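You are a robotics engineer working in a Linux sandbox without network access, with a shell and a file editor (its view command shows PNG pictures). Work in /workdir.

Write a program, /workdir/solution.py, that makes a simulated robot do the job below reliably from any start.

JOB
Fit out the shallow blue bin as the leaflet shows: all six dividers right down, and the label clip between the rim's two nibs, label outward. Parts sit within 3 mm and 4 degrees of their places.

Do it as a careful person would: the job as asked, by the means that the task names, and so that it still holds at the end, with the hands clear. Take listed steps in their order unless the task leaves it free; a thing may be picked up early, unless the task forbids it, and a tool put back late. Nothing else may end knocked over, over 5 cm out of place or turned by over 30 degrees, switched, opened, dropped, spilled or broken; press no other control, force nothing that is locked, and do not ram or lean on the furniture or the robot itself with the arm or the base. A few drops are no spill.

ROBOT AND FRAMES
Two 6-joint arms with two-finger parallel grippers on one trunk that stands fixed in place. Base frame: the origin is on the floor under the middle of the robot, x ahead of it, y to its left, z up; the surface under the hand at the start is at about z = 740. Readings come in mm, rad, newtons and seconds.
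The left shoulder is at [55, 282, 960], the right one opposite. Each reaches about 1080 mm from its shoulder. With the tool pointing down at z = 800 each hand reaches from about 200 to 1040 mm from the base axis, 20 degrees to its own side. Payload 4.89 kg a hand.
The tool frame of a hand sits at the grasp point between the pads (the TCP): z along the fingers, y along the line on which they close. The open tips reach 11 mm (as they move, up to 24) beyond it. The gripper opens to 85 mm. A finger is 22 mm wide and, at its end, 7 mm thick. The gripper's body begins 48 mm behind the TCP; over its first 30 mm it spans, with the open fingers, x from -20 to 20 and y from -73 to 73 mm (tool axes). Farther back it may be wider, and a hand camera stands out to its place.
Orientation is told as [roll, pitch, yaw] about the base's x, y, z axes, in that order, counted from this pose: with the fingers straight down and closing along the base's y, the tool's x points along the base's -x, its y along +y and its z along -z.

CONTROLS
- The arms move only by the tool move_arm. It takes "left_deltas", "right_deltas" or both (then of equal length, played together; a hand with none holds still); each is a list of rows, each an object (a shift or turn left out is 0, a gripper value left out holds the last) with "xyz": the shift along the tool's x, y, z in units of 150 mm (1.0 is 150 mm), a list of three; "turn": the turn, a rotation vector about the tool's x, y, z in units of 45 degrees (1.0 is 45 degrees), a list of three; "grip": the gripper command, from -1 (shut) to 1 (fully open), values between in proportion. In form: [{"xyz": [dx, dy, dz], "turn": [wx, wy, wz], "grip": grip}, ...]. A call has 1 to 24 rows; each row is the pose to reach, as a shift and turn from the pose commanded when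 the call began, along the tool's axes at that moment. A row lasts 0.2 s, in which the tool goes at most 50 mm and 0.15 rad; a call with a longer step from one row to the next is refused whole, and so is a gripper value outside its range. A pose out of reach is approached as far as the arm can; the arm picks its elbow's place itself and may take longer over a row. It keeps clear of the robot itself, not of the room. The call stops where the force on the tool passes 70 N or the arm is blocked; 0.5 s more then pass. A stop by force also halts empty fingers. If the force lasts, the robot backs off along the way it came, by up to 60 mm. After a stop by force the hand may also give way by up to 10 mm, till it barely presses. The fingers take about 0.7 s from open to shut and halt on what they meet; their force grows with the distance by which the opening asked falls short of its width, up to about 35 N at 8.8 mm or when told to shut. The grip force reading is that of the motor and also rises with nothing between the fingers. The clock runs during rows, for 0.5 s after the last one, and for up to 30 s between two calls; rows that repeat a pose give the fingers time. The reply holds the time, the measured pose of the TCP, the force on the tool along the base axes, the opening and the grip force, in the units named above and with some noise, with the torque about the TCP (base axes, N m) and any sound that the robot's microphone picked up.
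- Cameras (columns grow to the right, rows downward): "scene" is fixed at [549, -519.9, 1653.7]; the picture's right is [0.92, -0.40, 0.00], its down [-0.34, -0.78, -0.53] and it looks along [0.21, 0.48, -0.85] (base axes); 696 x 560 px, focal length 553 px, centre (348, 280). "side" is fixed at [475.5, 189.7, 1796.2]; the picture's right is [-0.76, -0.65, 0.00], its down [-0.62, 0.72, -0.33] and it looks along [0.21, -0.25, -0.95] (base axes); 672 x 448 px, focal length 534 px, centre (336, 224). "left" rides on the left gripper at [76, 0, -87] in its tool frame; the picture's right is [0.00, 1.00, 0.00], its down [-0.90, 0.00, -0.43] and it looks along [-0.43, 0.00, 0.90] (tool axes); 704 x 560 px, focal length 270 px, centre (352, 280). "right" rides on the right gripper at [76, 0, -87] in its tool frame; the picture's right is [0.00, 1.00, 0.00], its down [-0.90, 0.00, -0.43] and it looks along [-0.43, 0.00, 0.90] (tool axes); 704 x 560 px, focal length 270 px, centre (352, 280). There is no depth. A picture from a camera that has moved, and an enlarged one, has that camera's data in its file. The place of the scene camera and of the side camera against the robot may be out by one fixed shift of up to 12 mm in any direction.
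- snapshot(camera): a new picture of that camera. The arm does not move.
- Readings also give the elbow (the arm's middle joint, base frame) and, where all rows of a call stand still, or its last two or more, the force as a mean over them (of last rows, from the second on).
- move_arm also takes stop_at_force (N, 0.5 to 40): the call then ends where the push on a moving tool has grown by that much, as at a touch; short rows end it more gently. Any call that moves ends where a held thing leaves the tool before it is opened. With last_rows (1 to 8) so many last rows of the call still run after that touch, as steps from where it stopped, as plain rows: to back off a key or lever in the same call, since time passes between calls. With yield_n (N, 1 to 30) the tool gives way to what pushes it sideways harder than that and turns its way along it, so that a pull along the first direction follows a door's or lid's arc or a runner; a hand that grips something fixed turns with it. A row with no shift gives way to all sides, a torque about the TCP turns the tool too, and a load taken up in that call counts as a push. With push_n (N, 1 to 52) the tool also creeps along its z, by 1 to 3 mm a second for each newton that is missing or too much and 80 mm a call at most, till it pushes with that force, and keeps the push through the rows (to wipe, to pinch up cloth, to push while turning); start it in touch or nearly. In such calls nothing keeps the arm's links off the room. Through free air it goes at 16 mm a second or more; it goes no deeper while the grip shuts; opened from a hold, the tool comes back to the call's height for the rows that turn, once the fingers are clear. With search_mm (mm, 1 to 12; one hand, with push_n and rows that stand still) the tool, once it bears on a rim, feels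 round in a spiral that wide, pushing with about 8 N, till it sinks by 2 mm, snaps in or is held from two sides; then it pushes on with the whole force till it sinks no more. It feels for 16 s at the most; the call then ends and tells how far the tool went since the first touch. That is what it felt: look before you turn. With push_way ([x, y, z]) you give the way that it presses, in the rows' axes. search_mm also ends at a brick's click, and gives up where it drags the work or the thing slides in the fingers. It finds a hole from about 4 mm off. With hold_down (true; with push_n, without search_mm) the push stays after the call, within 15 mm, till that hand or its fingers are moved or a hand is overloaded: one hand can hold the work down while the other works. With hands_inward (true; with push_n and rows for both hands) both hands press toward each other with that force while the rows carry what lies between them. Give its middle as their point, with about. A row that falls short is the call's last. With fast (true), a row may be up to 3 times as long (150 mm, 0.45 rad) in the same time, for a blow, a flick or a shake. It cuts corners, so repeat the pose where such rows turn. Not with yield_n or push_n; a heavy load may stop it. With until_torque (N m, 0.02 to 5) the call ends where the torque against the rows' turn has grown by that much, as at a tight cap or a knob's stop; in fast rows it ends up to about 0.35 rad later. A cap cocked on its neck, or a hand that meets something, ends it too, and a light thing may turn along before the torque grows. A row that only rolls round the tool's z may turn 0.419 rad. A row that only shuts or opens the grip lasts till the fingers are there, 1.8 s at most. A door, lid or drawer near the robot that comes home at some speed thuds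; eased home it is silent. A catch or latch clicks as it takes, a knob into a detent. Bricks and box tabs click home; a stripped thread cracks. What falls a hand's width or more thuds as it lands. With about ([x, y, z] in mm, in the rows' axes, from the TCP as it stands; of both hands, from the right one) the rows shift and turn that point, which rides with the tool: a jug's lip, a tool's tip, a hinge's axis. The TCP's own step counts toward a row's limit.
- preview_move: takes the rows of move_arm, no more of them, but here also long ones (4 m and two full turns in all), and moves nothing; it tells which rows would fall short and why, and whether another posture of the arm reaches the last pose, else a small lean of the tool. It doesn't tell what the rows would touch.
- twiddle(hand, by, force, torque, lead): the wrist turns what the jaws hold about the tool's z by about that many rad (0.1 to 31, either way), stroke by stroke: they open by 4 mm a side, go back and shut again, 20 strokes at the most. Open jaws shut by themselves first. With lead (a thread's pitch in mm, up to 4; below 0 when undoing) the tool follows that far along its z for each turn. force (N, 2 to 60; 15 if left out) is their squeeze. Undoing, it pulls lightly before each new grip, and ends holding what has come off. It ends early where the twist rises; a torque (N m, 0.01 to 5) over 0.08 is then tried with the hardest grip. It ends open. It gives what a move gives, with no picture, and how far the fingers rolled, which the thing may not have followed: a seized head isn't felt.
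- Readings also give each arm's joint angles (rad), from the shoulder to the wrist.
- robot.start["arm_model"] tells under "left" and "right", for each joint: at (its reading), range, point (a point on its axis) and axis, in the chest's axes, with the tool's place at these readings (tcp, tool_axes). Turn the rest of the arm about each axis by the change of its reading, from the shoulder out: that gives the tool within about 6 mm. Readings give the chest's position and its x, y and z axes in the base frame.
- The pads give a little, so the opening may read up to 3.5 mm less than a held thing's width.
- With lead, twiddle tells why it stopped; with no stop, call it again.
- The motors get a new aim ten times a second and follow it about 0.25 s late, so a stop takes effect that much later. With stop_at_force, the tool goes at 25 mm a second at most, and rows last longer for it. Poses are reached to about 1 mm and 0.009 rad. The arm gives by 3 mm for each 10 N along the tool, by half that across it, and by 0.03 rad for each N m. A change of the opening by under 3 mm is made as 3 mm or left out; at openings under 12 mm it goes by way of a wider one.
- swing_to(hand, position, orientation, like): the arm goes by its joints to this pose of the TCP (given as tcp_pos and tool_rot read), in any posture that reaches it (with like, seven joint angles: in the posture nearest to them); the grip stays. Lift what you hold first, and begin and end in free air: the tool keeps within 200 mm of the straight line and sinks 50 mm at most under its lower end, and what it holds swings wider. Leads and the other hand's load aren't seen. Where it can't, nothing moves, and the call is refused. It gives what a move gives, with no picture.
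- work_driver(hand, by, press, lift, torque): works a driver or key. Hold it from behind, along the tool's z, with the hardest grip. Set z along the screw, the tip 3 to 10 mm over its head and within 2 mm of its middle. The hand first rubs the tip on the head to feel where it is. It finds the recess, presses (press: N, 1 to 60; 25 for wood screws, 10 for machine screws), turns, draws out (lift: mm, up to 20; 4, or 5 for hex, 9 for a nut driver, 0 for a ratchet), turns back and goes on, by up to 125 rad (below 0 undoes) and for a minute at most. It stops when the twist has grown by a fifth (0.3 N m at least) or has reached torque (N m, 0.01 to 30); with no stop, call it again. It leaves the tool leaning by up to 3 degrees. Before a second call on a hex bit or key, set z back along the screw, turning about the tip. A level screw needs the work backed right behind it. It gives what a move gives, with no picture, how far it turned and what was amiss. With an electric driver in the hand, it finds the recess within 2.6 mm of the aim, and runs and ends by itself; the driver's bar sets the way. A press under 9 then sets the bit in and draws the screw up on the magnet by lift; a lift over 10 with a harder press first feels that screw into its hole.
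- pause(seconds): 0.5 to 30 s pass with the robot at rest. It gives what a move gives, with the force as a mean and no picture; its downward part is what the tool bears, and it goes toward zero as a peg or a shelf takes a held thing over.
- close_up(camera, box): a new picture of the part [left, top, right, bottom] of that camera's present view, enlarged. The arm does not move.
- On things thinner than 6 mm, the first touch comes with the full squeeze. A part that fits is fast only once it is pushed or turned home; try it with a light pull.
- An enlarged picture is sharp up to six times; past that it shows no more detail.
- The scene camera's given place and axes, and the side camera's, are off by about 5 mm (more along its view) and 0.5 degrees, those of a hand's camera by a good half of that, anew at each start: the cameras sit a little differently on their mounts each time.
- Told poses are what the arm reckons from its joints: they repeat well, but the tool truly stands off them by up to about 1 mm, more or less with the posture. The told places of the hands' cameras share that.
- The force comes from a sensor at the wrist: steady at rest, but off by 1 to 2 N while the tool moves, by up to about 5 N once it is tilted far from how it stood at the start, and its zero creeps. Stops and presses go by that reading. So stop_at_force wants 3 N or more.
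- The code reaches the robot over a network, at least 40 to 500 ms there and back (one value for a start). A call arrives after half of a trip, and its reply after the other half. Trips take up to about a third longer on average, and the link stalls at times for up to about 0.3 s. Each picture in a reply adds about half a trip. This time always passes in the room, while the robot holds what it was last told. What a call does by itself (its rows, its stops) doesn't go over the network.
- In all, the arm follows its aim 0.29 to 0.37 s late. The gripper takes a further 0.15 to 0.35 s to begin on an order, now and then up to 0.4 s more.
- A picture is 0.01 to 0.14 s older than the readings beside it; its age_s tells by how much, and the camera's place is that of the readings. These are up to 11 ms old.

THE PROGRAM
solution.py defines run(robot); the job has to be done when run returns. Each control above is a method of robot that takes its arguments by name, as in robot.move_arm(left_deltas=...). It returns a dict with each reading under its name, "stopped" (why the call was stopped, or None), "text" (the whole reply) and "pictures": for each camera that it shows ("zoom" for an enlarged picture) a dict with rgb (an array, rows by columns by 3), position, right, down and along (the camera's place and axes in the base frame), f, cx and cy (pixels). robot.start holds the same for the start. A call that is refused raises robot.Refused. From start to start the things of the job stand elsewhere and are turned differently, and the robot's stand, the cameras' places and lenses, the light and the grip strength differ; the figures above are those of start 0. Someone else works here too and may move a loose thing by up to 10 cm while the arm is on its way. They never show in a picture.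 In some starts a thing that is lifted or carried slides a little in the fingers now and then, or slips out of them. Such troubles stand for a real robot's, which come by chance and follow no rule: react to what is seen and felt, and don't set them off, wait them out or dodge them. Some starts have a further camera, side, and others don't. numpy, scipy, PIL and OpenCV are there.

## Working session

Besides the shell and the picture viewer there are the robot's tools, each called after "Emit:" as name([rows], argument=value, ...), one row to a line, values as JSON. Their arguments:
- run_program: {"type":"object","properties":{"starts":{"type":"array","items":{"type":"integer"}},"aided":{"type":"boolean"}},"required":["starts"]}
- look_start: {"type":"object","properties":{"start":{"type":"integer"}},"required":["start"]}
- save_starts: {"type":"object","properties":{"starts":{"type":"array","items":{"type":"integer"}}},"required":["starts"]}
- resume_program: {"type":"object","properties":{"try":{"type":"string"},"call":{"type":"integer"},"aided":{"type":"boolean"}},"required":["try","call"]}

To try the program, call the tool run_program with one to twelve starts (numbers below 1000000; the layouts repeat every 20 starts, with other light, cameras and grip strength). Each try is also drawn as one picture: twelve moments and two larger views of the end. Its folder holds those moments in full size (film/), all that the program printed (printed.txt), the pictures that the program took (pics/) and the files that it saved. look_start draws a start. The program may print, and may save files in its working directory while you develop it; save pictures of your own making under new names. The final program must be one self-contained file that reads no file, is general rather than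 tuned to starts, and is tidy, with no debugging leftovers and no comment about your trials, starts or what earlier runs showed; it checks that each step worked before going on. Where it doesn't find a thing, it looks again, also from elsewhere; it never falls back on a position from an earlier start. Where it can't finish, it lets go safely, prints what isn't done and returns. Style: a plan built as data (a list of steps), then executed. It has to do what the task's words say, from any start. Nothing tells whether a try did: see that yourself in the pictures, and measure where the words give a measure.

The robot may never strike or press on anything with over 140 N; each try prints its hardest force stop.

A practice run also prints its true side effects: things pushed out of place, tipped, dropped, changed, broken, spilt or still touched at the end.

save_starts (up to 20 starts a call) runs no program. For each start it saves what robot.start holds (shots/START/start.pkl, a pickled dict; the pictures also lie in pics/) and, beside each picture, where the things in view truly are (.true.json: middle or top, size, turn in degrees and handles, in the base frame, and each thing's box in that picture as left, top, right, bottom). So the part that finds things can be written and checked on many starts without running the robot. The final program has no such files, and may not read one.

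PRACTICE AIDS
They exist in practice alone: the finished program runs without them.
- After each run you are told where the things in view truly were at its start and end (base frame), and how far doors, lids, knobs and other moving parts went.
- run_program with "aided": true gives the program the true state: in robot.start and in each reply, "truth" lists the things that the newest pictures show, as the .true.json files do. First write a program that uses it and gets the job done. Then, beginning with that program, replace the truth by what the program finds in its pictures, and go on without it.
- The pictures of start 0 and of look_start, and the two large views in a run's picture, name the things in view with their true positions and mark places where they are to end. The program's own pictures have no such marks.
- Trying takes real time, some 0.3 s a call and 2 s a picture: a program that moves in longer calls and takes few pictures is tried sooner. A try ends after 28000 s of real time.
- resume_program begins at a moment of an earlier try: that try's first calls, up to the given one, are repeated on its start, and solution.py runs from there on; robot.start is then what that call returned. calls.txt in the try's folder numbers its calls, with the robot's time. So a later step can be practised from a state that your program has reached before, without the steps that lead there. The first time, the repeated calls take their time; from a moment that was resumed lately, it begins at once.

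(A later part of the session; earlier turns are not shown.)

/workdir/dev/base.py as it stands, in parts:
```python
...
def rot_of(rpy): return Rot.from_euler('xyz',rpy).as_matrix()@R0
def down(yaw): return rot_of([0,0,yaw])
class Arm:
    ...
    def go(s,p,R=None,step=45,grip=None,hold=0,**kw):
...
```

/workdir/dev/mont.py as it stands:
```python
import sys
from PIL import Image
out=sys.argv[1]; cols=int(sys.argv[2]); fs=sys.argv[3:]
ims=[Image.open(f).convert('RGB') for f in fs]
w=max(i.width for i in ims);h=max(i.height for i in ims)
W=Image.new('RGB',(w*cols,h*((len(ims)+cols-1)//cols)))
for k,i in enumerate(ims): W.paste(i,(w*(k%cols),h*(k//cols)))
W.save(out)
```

View /workdir/view/a.png

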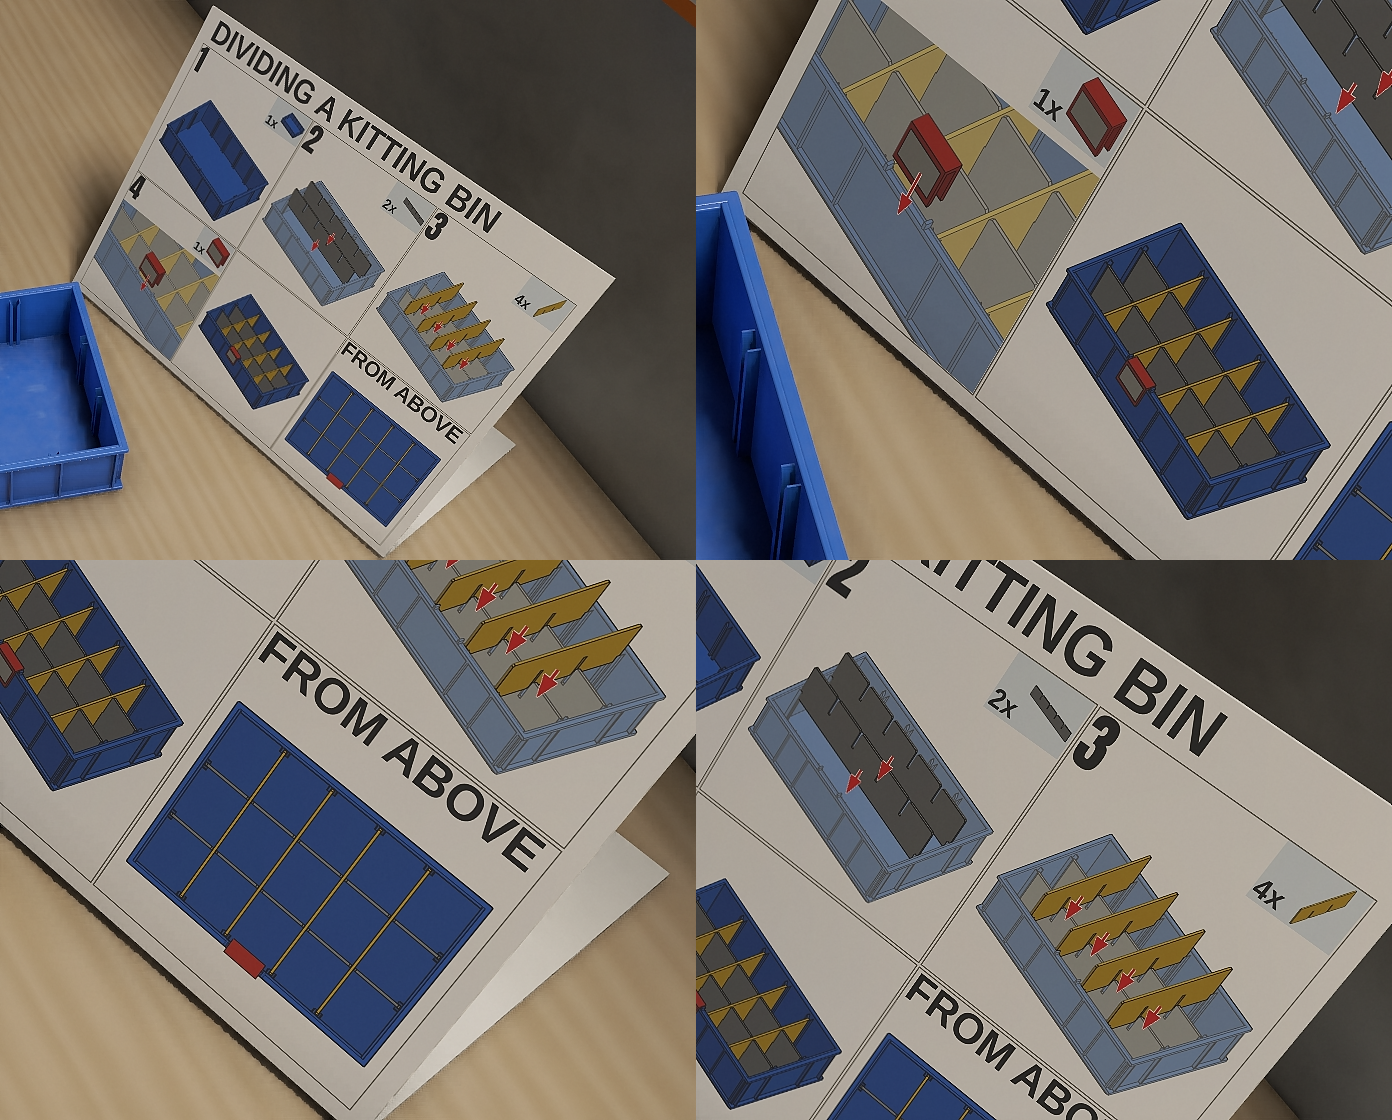

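View /workdir/view/b.png

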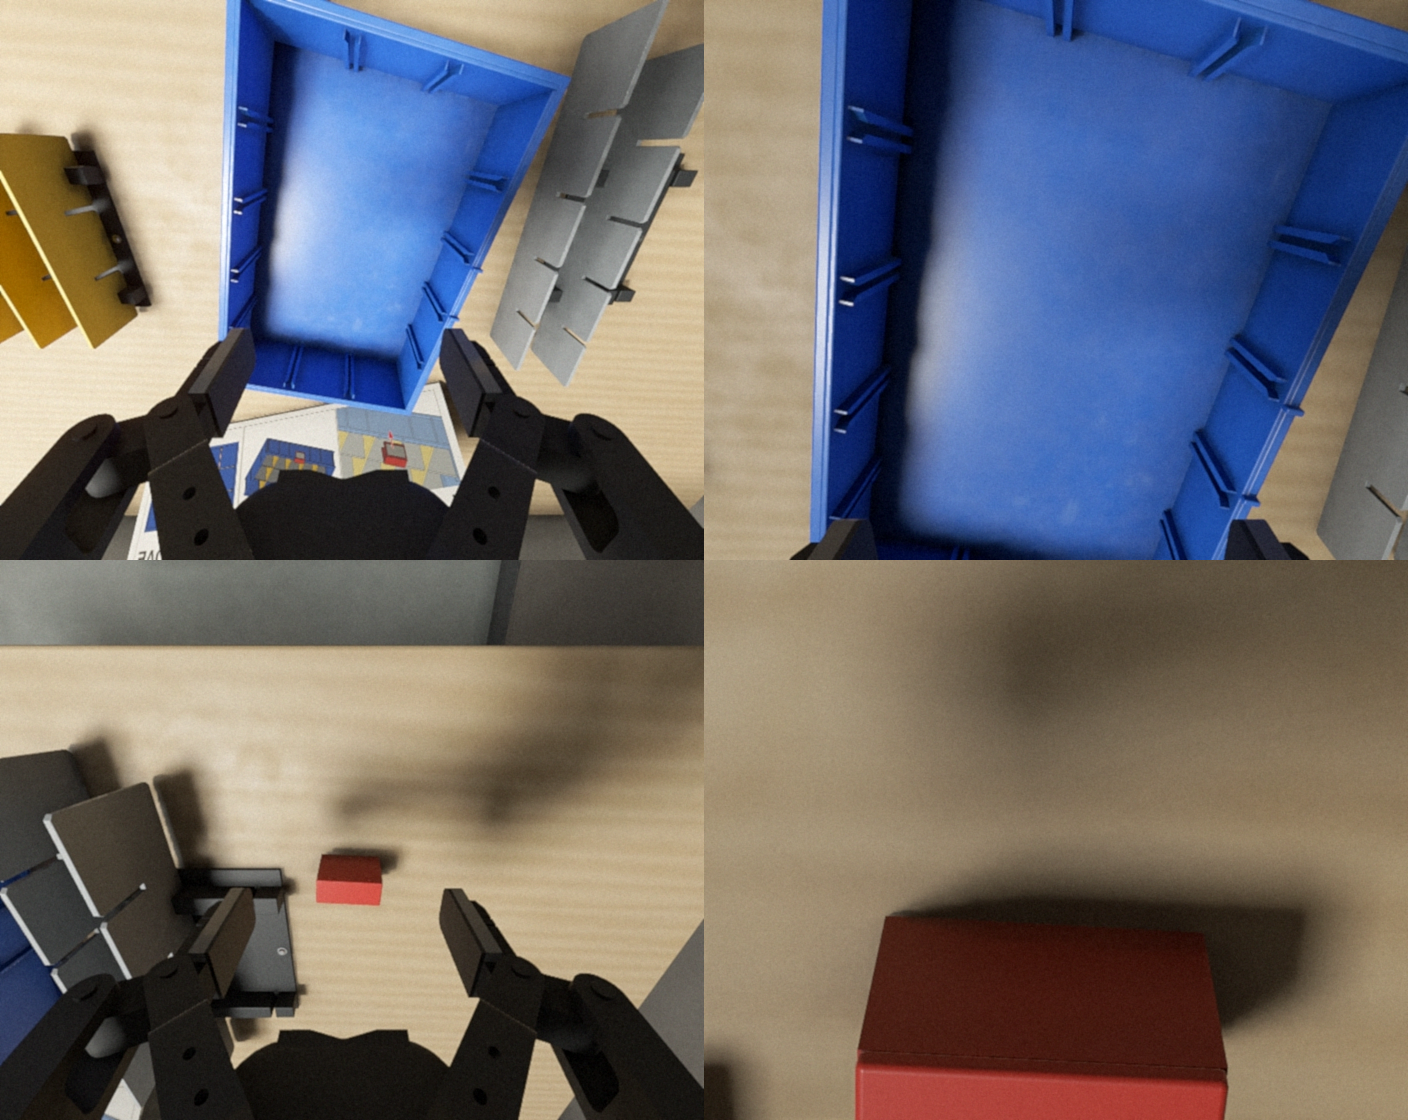

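```bash
cd /workdir; cat >> dev/base.py <<'E'
def mount(robot,side):
    c=robot.start['pictures'][side]; R=rot_of(robot.start[side+'_tool_rot']); p=np.array(robot.start[side+'_tcp_pos'])
    return R.T@(c['position']-p), R.T@np.array([c['right'],c['down'],c['along']]).T, c['f']
def zoom_at(arm,pt,k=6):
    t,M,f=mount(arm.robot,arm.side)
    q=(arm.R@M).T@(np.array(pt,float)-arm.p-arm.R@t)
    u,v=352+f*q[0]/q[2],280+f*q[1]/q[2]
    w,h=704/k,560/k
    l=np.clip(u-w/2,0,704-w); tp=np.clip(v-h/2,0,560-h)
    return arm.robot.close_up(camera=arm.side,box=[float(l),float(tp),float(l+w),float(tp+h)])['pictures']['zoom']
E
cat dev/base.py > solution.py; cat >> solution.py <<'E'
def run(robot):
    L=Arm(robot,'left'); Rr=Arm(robot,'right')
    y=np.radians(167); B=Rot.from_euler('z',y).as_matrix(); c=np.array([764,69,740.])
    W=lambda *p: c+B@np.array(p,float)
    # look at nib wall from inside
    L.go(W(0,-40,150),down(np.radians(77)),hold=2)
    L.go(W(0,-60,110),hold=2)
    robot.snapshot(camera='left')
    zoom_at(L,W(28,-95,65),5)
    zoom_at(L,W(28,95,65),5)
    # along the wall
    L.go(W(0,-60,150),hold=2)
    L.go(W(0,-60,150),down(np.radians(-13)),hold=2)
    L.go(W(10,-88,105),hold=2)
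    robot.snapshot(camera='left')
    zoom_at(L,W(28,-95,65),5)
    zoom_at(L,W(85,-92,65),5)
    zoom_at(L,W(145,-95,72),5)
    L.go(W(10,-88,180))
    # clip from its end
    L.go([683,450,920],down(np.radians(-94)),hold=2)
    L.go([683,450,800],hold=2)
    robot.snapshot(camera='left')
    zoom_at(L,[681,415,756],5)
    L.go([683,450,900],hold=2)
    L.go([760,330,900],down(np.radians(-90)),hold=2)
    L.go([760,330,840],hold=2)
    robot.snapshot(camera='left')
    zoom_at(L,[675,292,785],3)
    L.go([700,430,950],hold=2)
    Rr.go([760,-365,900],down(np.radians(90)),hold=2)
    Rr.go([760,-365,835],hold=2)
    robot.snapshot(camera='right')
    zoom_at(Rr,[715,-325,775],3)
E
```

```text
(no output)
```

Emit:
run_program(starts=[0], aided=true)

```text
start 0: the program ran to its end; ended at 38 s after 27 calls; force stops 0; side effects: none; picture: runs/005_start0/film.png
truly, at the start (base frame, mm): shallow kitting bin middle [764.0, 69.0, 778.0], turned 167.0 degrees; long divider middle [742.0, 244.0, 770.0], turned -2.0 degrees; long divider middle [760.0, 292.0, 774.0], turned 0.0 degrees; short divider middle [760.0, -175.0, 774.0], turned 0.0 degrees; short divider middle [760.0, -225.0, 774.0], turned 0.0 degrees; short divider middle [760.0, -275.0, 774.0], turned 0.0 degrees; short divider middle [760.0, -325.0, 774.0], turned 0.0 degrees; label clip middle [681.0, 415.0, 756.0], turned 86.0 degrees
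truly, at the end (base frame, mm): shallow kitting bin middle [764.0, 69.0, 778.0], turned 167.0 degrees; long divider middle [742.0, 244.0, 770.0], turned -2.0 degrees; long divider middle [760.0, 292.0, 774.0], turned 0.0 degrees; short divider middle [760.0, -175.0, 774.0], turned 0.0 degrees; short divider middle [760.0, -225.0, 774.0], turned 0.0 degrees; short divider middle [760.0, -275.0, 774.0], turned 0.0 degrees; short divider middle [760.0, -325.0, 774.0], turned 0.0 degrees; label clip middle [681.0, 415.0, 756.0], turned 86.0 degrees
```

```bash
cd /workdir; P=runs/005_start0/pics; ls $P/*.png; F=($(ls $P/*.png | grep -v 000_)); python3 dev/mont.py view/a.png 3 ${F[@]:0:6};  python3 dev/mont.py view/b.png 3 ${F[6]} ${F[@]:8:5}
```

```text
runs/005_start0/pics/000_left.png
runs/005_start0/pics/000_right.png
runs/005_start0/pics/000_scene.png
runs/005_start0/pics/000_side.png
runs/005_start0/pics/003_left.png
runs/005_start0/pics/005_zoom.png
runs/005_start0/pics/006_zoom.png
runs/005_start0/pics/011_left.png
runs/005_start0/pics/012_zoom.png
runs/005_start0/pics/013_zoom.png
runs/005_start0/pics/014_zoom.png
runs/005_start0/pics/019_left.png
runs/005_start0/pics/020_zoom.png
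runs/005_start0/pics/025_left.png
runs/005_start0/pics/026_zoom.png
runs/005_start0/pics/031_right.png
runs/005_start0/pics/032_zoom.png
```

View /workdir/view/a.png

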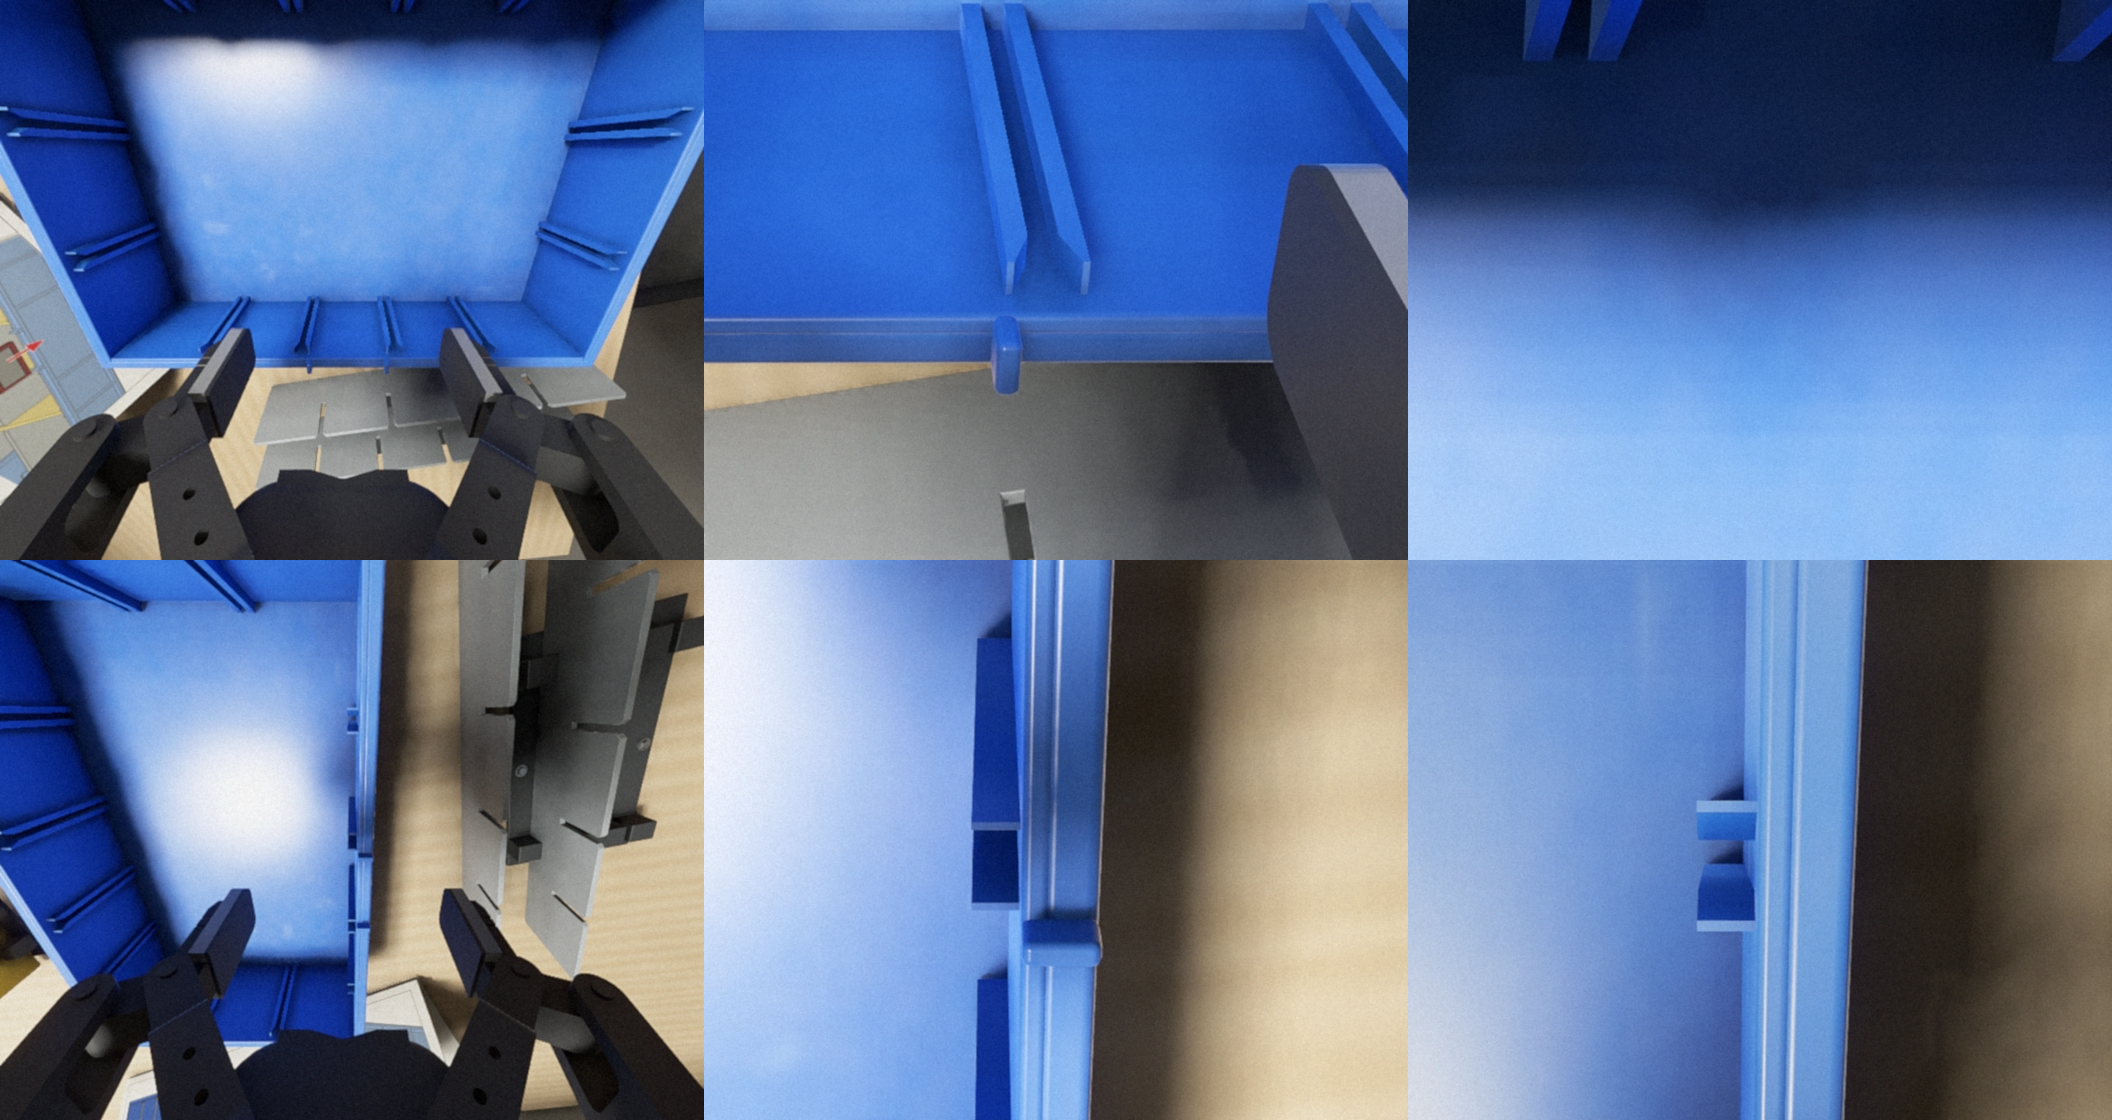

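View /workdir/view/b.png

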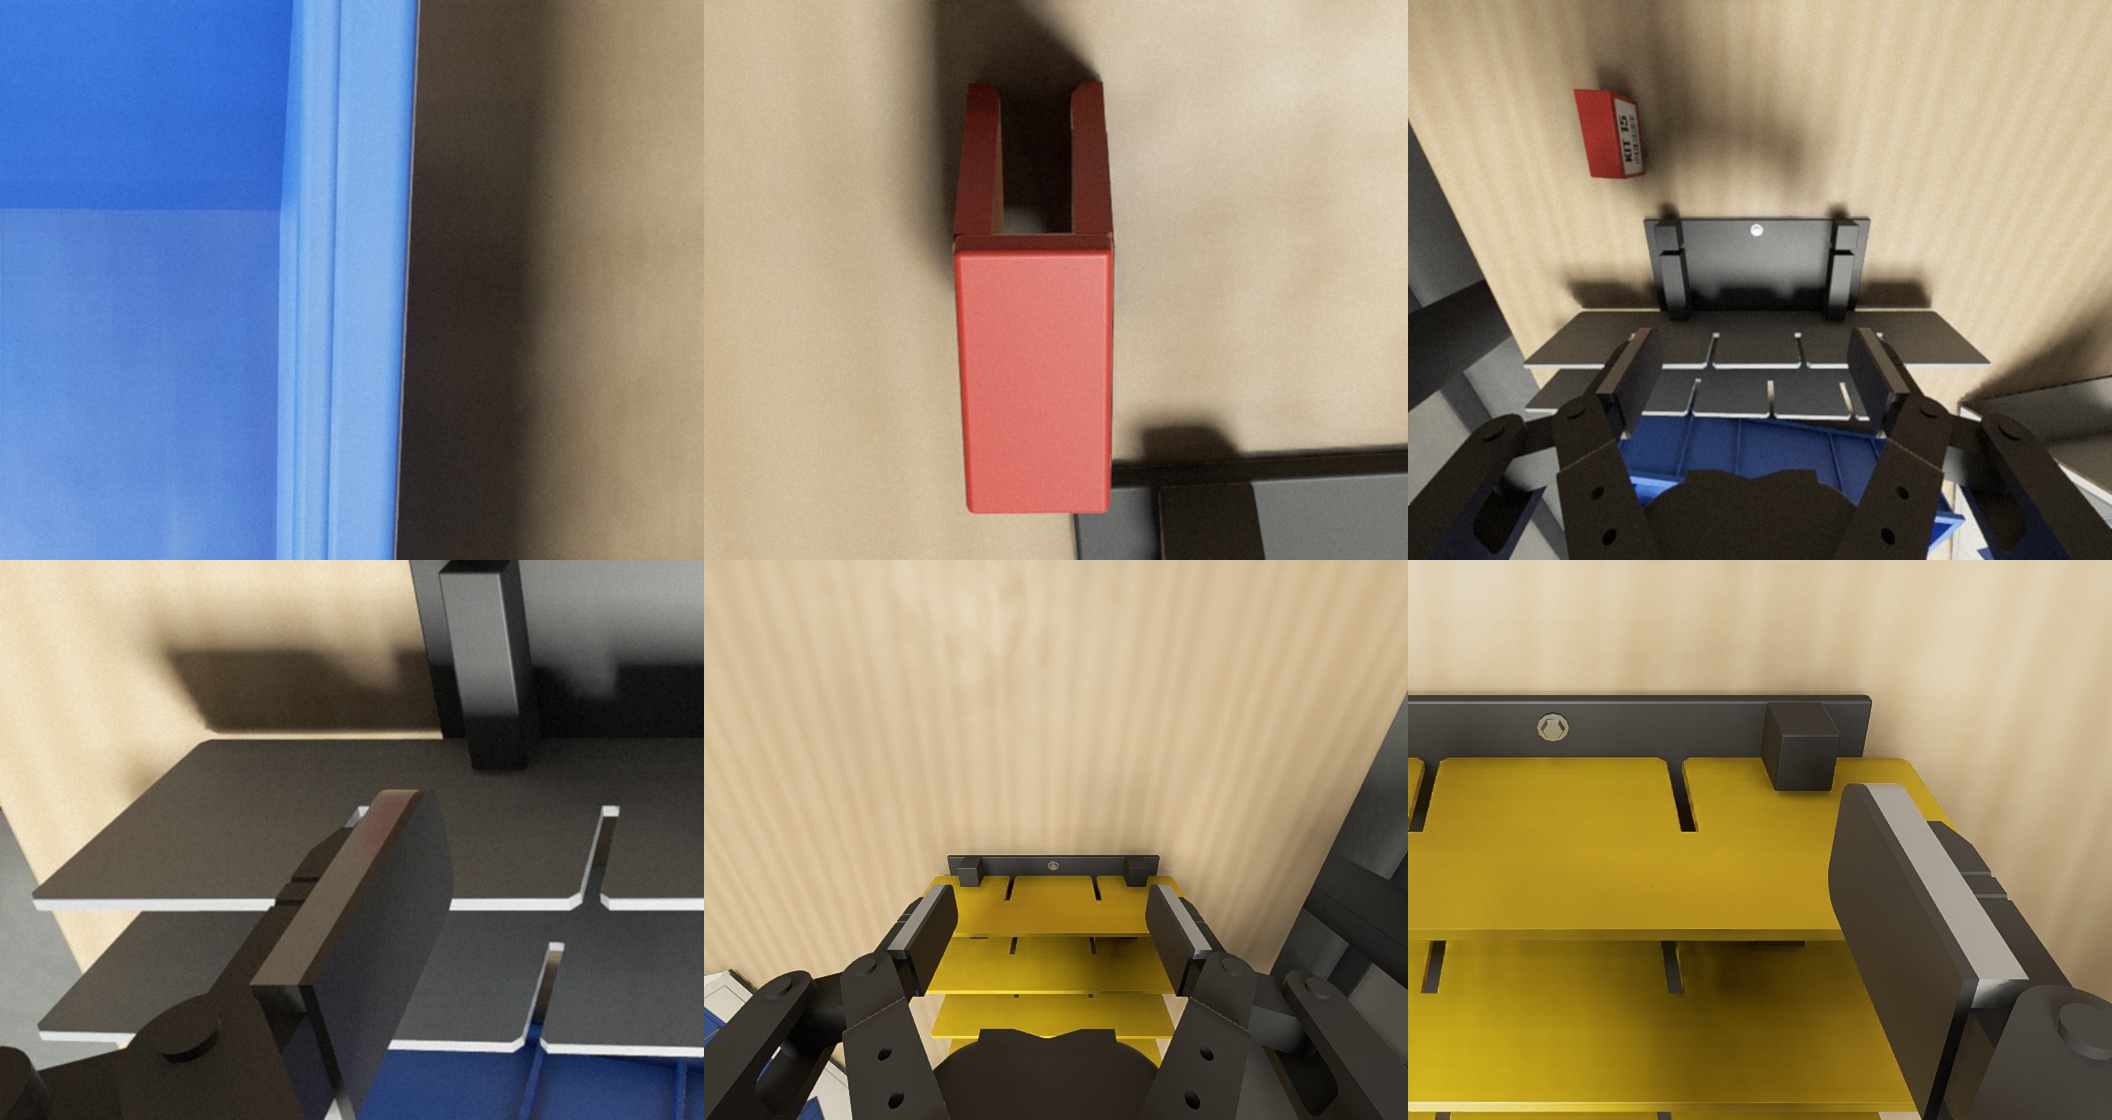

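```bash
cd /workdir; cat > dev/meas.py <<'E'
import json,numpy as np
from scipy.spatial.transform import Rotation as Rot
def cam(f):
    c=json.load(open(f)); return {k:np.array(v) for k,v in c.items()}
def ray(c,u,v):
    d=c['along']+c['right']*(u-c['cx'])/c['f']+c['down']*(v-c['cy'])/c['f']; return c['position'],d/np.linalg.norm(d)
def onz(c,u,v,z):
    o,d=ray(c,u,v); return o+d*(z-o[2])/d[2]
def onplane(c,u,v,p,n):
    o,d=ray(c,u,v); return o+d*np.dot(np.array(p)-o,n)/np.dot(d,n)
def tri(*rs):
    A=sum(np.eye(3)-np.outer(d,d) for o,d in rs); b=sum((np.eye(3)-np.outer(d,d))@o for o,d in rs)
    p=np.linalg.solve(A,b); return p
E
cat > /tmp/a.py <<'E'
import sys; sys.path.insert(0,'dev')
from meas import *
np.set_printoptions(precision=2,suppress=True)
P='runs/005_start0/pics/'
B=Rot.from_euler('z',167,degrees=True).as_matrix(); c0=np.array([764,69,740.])
L=lambda p:B.T@(p-c0)
a=cam(P+'005_zoom.json'); b=cam(P+'012_zoom.json'); c=cam(P+'013_zoom.json'); f=cam(P+'003_left.json')
print('rib top outer +x inner corner',L(tri(ray(a,1091-704,262),ray(b,972-704,822-560))))
print('rib top -x',L(tri(ray(a,1007-704,262),ray(b,972-704,909-560))))
print('rib bottom +x',L(tri(ray(a,1024-704,4),ray(b,977-704,638-560))))
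print('nib top',L(tri(ray(a,1008-704,393),ray(b,1101-704,952-560))))
for z in (72,74,75):
  print(z,'rim',[L(onz(c,u-1408,300,740+z)) for u in(1755,1762,1791,1857)])
for z in (63,):
  print('rib',[L(onz(c,1700-1408,v-560,740+z)) for v in(801,812,920,931)],L(onz(c,1755-1408,801-560,740+z)))
print('rib bottoms',[L(onz(a,u-704,4,743)) for u in(962,981,1005,1024)],L(onz(a,200,30,743)))
print('funnel',[L(onplane(a,u-704,v,c0+B@[0,-87.5,0],B[:,1])) for u,v in((1027,236),(1057,236),(1015,262),(1084,262))])
print('rims',[L(onz(f,u,v,812)) for u,v in((102,367),(596,367),(110,358),(585,358))])
print('end ribs',[L(onz(f,u,v,803)) for u,v in((6,108),(14,135),(72,253),(80,269),(687,108),(677,135),(620,253),(613,269))])
print('side ribs',[L(onz(f,u,v,743)) for u,v in((244,297),(314,297),(384,297),(453,297))])
k=cam(P+'020_zoom.json')
K=Rot.from_euler('z',86,degrees=True).as_matrix(); k0=np.array([681,415,740.])
print('clip top',[K.T@(onz(k,u-704,v,773)-k0) for u,v in((955,250),(1113,250),(967,513),(1110,513))])
print('clip bot',[K.T@(onz(k,u-704,v,740)-k0) for u,v in((969,83),(990,83),(1082,83),(1103,83))])
print('clip face',[K.T@(onplane(k,u-704,v,k0+K@[20,0,0],K[:,0])-k0) for u,v in((999,95),(1071,95),(994,235),(1074,235),(955,250),(969,83))])
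s=cam(P+'032_zoom.json')
print('short',[onplane(s,u-1408,v-560,[0,-326.5,0],[0,1,0])-[760,-325,744] for u,v in((1657,758),(1665,763),(1682,763),(1688,758),(1681,831),(1697,831),(1900,758),(1915,765),(1700,929))])
s=cam(P+'026_zoom.json')
print('long',[onplane(s,u,v-560,[0,293.5,0],[0,1,0])-[760,292,744] for u,v in((603,807),(619,807),(570,900),(582,893),(602,893),(609,900),(215,740),(202,745),(38,900))])
E
python3 /tmp/a.py
```

```text
rib top outer +x inner corner [ 30.99 -87.1   71.44]
rib top -x [ 21.19 -87.07  71.32]
rib bottom +x [ 31.2  -86.98   9.55]
nib top [ 20.88 -99.51  79.36]
72 rim [array([ 83.01, -91.05,  72.  ]), array([ 83.01, -91.61,  72.  ]), array([ 83.01, -93.97,  72.  ]), array([ 83.02, -99.33,  72.  ])]
74 rim [array([ 83.06, -91.  ,  74.  ]), array([ 83.07, -91.56,  74.  ]), array([ 83.07, -93.88,  74.  ]), array([ 83.08, -99.15,  74.  ])]
75 rim [array([ 83.09, -90.98,  75.  ]), array([ 83.09, -91.53,  75.  ]), array([ 83.1 , -93.83,  75.  ]), array([ 83.11, -99.05,  75.  ])]
rib [array([ 87.37, -86.47,  63.  ]), array([ 86.51, -86.47,  63.  ]), array([ 77.86, -86.42,  63.  ]), array([ 76.95, -86.42,  63.  ])] [ 87.37 -91.19  63.  ]
rib bottoms [array([ 20.98, -91.68,   3.  ]), array([ 24.1 , -91.69,   3.  ]), array([ 28.04, -91.71,   3.  ]), array([ 31.15, -91.72,   3.  ])] [ 11.56 -96.56   3.  ]
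funnel [array([ 22.99, -87.5 ,  67.67]), array([ 26.58, -87.5 ,  67.69]), array([ 20.98, -87.5 ,  72.38]), array([ 29.01, -87.5 ,  72.42])]
rims [array([-151.85, -102.02,   72.  ]), array([ 148.3, -103.3,   72. ]), array([-144.26,  -95.02,   72.  ]), array([138.99, -96.21,  72.  ])]
end ribs [array([-145.5 ,   32.57,   63.  ]), array([-147.59,   22.55,   63.  ]), array([-146.88,  -32.09,   63.  ]), array([-146.69,  -41.22,   63.  ]), array([141.79,  31.69,  63.  ]), array([142.77,  21.63,  63.  ]), array([141.09, -33.13,  63.  ]), array([141.2 , -42.29,  63.  ])]
side ribs [array([-88.74, -92.29,   3.  ]), array([-31.26, -92.52,   3.  ]), array([ 26.26, -92.74,   3.  ]), array([ 82.99, -92.95,   3.  ])]
clip top [array([18.53, 11.11, 33.  ]), array([18.5 , -5.65, 33.  ]), array([-20.73,  11.  ,  33.  ]), array([-20.76,  -5.96,  33.  ])]
clip bot [array([18.27, 11.53,  0.  ]), array([18.26,  8.84,  0.  ]), array([18.25, -2.95,  0.  ]), array([18.24, -5.64,  0.  ])]
clip face [array([20.  ,  7.45,  5.45]), array([20.  , -1.47,  5.47]), array([20.  ,  6.97, 32.36]), array([20.  , -1.51, 32.38]), array([20.  , 10.94, 34.78]), array([20.  , 11.32,  2.7 ])]
short [array([-25.7 ,  -1.5 ,   1.68]), array([-27.49,  -1.5 ,   4.  ]), array([-31.8 ,  -1.5 ,   4.01]), array([-33.65,  -1.5 ,   1.7 ]), array([-27.9 ,  -1.5 ,  31.41]), array([-31.47,  -1.5 ,  31.42]), array([-87.94,  -1.5 ,   1.85]), array([-90.51,  -1.5 ,   5.08]), array([-27.57,  -1.5 ,  61.03])]
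long [array([-32.46,   1.5 ,  32.17]), array([-28.8 ,   1.5 ,  32.17]), array([-34.2 ,   1.5 ,  61.95]), array([-32.2 ,   1.5 ,  60.01]), array([-28.26,   1.5 ,  60.01]), array([-26.58,   1.5 ,  61.95]), array([-138.32,    1.5 ,    3.35]), array([-140.26,    1.5 ,    5.76]), array([-138.41,    1.5 ,   61.9 ])]
```

```bash
cd /workdir; cat > dev/base.py <<'E'
import numpy as np, cv2, pickle, time
from scipy.spatial.transform import Rotation as Rot
np.set_printoptions(precision=2,suppress=True,linewidth=200)
R0=np.diag([-1.,1.,-1.])
def rot_of(rpy): return Rot.from_euler('xyz',rpy).as_matrix()@R0
def down(yaw): return rot_of([0,0,yaw])
def Rz(a): return Rot.from_euler('z',a).as_matrix()
def wrap(a,p=2*np.pi): return (a+p/2)%p-p/2
class Arm:
    def __init__(s,robot,side):
        s.robot=robot; s.side=side; s.take(robot.start)
    def take(s,r):
        s.last=r; s.p=np.array(r[s.side+'_tcp_pos'],float); s.R=rot_of(r[s.side+'_tool_rot'])
        s.F=np.array(r[s.side+'_wrist_force']); s.T=np.array(r[s.side+'_wrist_torque']); s.op=r[s.side+'_opening']
    def go(s,p=None,R=None,step=45,opening=None,hold=0,**kw):
        R=s.R if R is None else R; p=s.p if p is None else p
        while True:
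            d=s.R.T@(np.array(p,float)-s.p); w=Rot.from_matrix(s.R.T@R).as_rotvec()
            n=int(max(1,np.ceil(np.linalg.norm(d)/step),np.ceil(np.linalg.norm(w)/0.14)))
            m=min(n,24-hold)
            rows=[{'xyz':list(d*k/n/150),'turn':list(w*k/n/(np.pi/4))} for k in range(1,m+1)]
            rows+= [dict(rows[-1]) for _ in range(hold)]
            if opening is not None:
                for r in rows: r['grip']=opening/42.5-1
            r=s.robot.move_arm(**{s.side+'_deltas':rows},**kw)
            s.take(r)
            if r['stopped'] or m==n: return r
    def show(s,tag):
        extra=[l for l in s.last['text'].split('\n') if not l.startswith(('left','right','chest','t:'))]
        print('  ',tag,s.side,'t',s.last['t'],s.p,'F',s.F,'T',s.T,'op',s.op,s.last[s.side+'_finger_force'],extra)
def mount(robot,side):
    c=robot.start['pictures'][side]; R=rot_of(robot.start[side+'_tool_rot']); p=np.array(robot.start[side+'_tcp_pos'])
    return R.T@(c['position']-p), R.T@np.array([c['right'],c['down'],c['along']]).T, c['f']
def zoom_at(arm,pt,k=6):
    t,M,f=mount(arm.robot,arm.side)
    q=(arm.R@M).T@(np.array(pt,float)-arm.p-arm.R@t)
    u,v=352+f*q[0]/q[2],280+f*q[1]/q[2]
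    w,h=704/k,560/k
    l=np.clip(u-w/2,0,704-w); tp=np.clip(v-h/2,0,560-h)
    return arm.robot.close_up(camera=arm.side,box=[float(l),float(tp),float(l+w),float(tp+h)])['pictures']['zoom']
def things(r,name): return [t for t in r['truth'] if name in t['name']]
def tr(r,name): return [(t['centre'],t['yaw'],t['tilt'],t['foot_top_z']) for t in things(r,name)]
E
cat dev/base.py > solution.py; cat >> solution.py <<'E'
def run(robot):
    L=Arm(robot,'left'); Rr=Arm(robot,'right')
    t0=time.time()
    jobs=[(L,'long',0,(0,-30.7,0)),(L,'long',1,(0,30.7,0))]+[(Rr,'short',i,(x,0,np.pi/2)) for i,x in enumerate((-85.2,-28.4,28.4,85.2))]+[(L,'clip',0,(0,-96,0))]
    for A,name,i,(sx,sy,sa) in jobs:
        O=Rr if A is L else L
        O.go([520,-400 if O is Rr else 400,1000],down(0))
        print(name,i,tr(O.last,name),time.time()-t0)
        t=things(O.last,name)[i]
        yaw=wrap(np.radians(t['yaw']),np.pi); top=t['foot_top_z'][1]; flip=wrap(np.radians(t['yaw'])-yaw)
        A.go(t['centre'][:2]+[900],down(yaw),opening=40 if name=='clip' else 24,hold=1)
        t=things(A.last,name)[i]; print(tr(A.last,name)[i])
        yaw=wrap(np.radians(t['yaw']),np.pi); top=t['foot_top_z'][1]; flip=wrap(np.radians(t['yaw'])-yaw)
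        A.go(t['centre'][:2]+[top+40],down(yaw),hold=1)
        A.go(t['centre'][:2]+[top+2],down(yaw),step=20,hold=1);A.show('down')
        A.go(opening=0,hold=2);A.show('shut'); print(tr(A.last,name)[i])
        A.go(t['centre'][:2]+[910]);A.show('up'); print(tr(A.last,name)[i])
        for k in range(2):
            b=things(A.last,'bin')[0]; by=np.radians(b['yaw'])
            g=np.array(b['centre'])+Rz(by)@[sx,sy,0]
            gy=wrap(by+sa,np.pi) if name!='clip' else wrap(by-flip)
            A.go([g[0],g[1],910 if k==0 else 885 if name!='clip' else 860],down(gy),hold=2);A.show('over'); print(tr(A.last,name)[i],tr(A.last,'bin'))
        robot.snapshot(camera=A.side)
        A.go([g[0],g[1],795],down(gy),step=5,stop_at_force=8);A.show('in'); print(tr(A.last,name)[i],tr(A.last,'bin'))
        A.go(hold=8,push_n=28 if name=='clip' else 15);A.show('push'); print(tr(A.last,name)[i],tr(A.last,'bin'))
        A.go(opening=34 if name=='clip' else 20,hold=2);A.show('open')
        A.go([g[0],g[1],930]); print(tr(A.last,name)[i],tr(A.last,'bin'))
    robot.snapshot(camera='left')
    L.go([520,400,1000],down(0))
    print(time.time()-t0)
E
```

```text
(no output)
```

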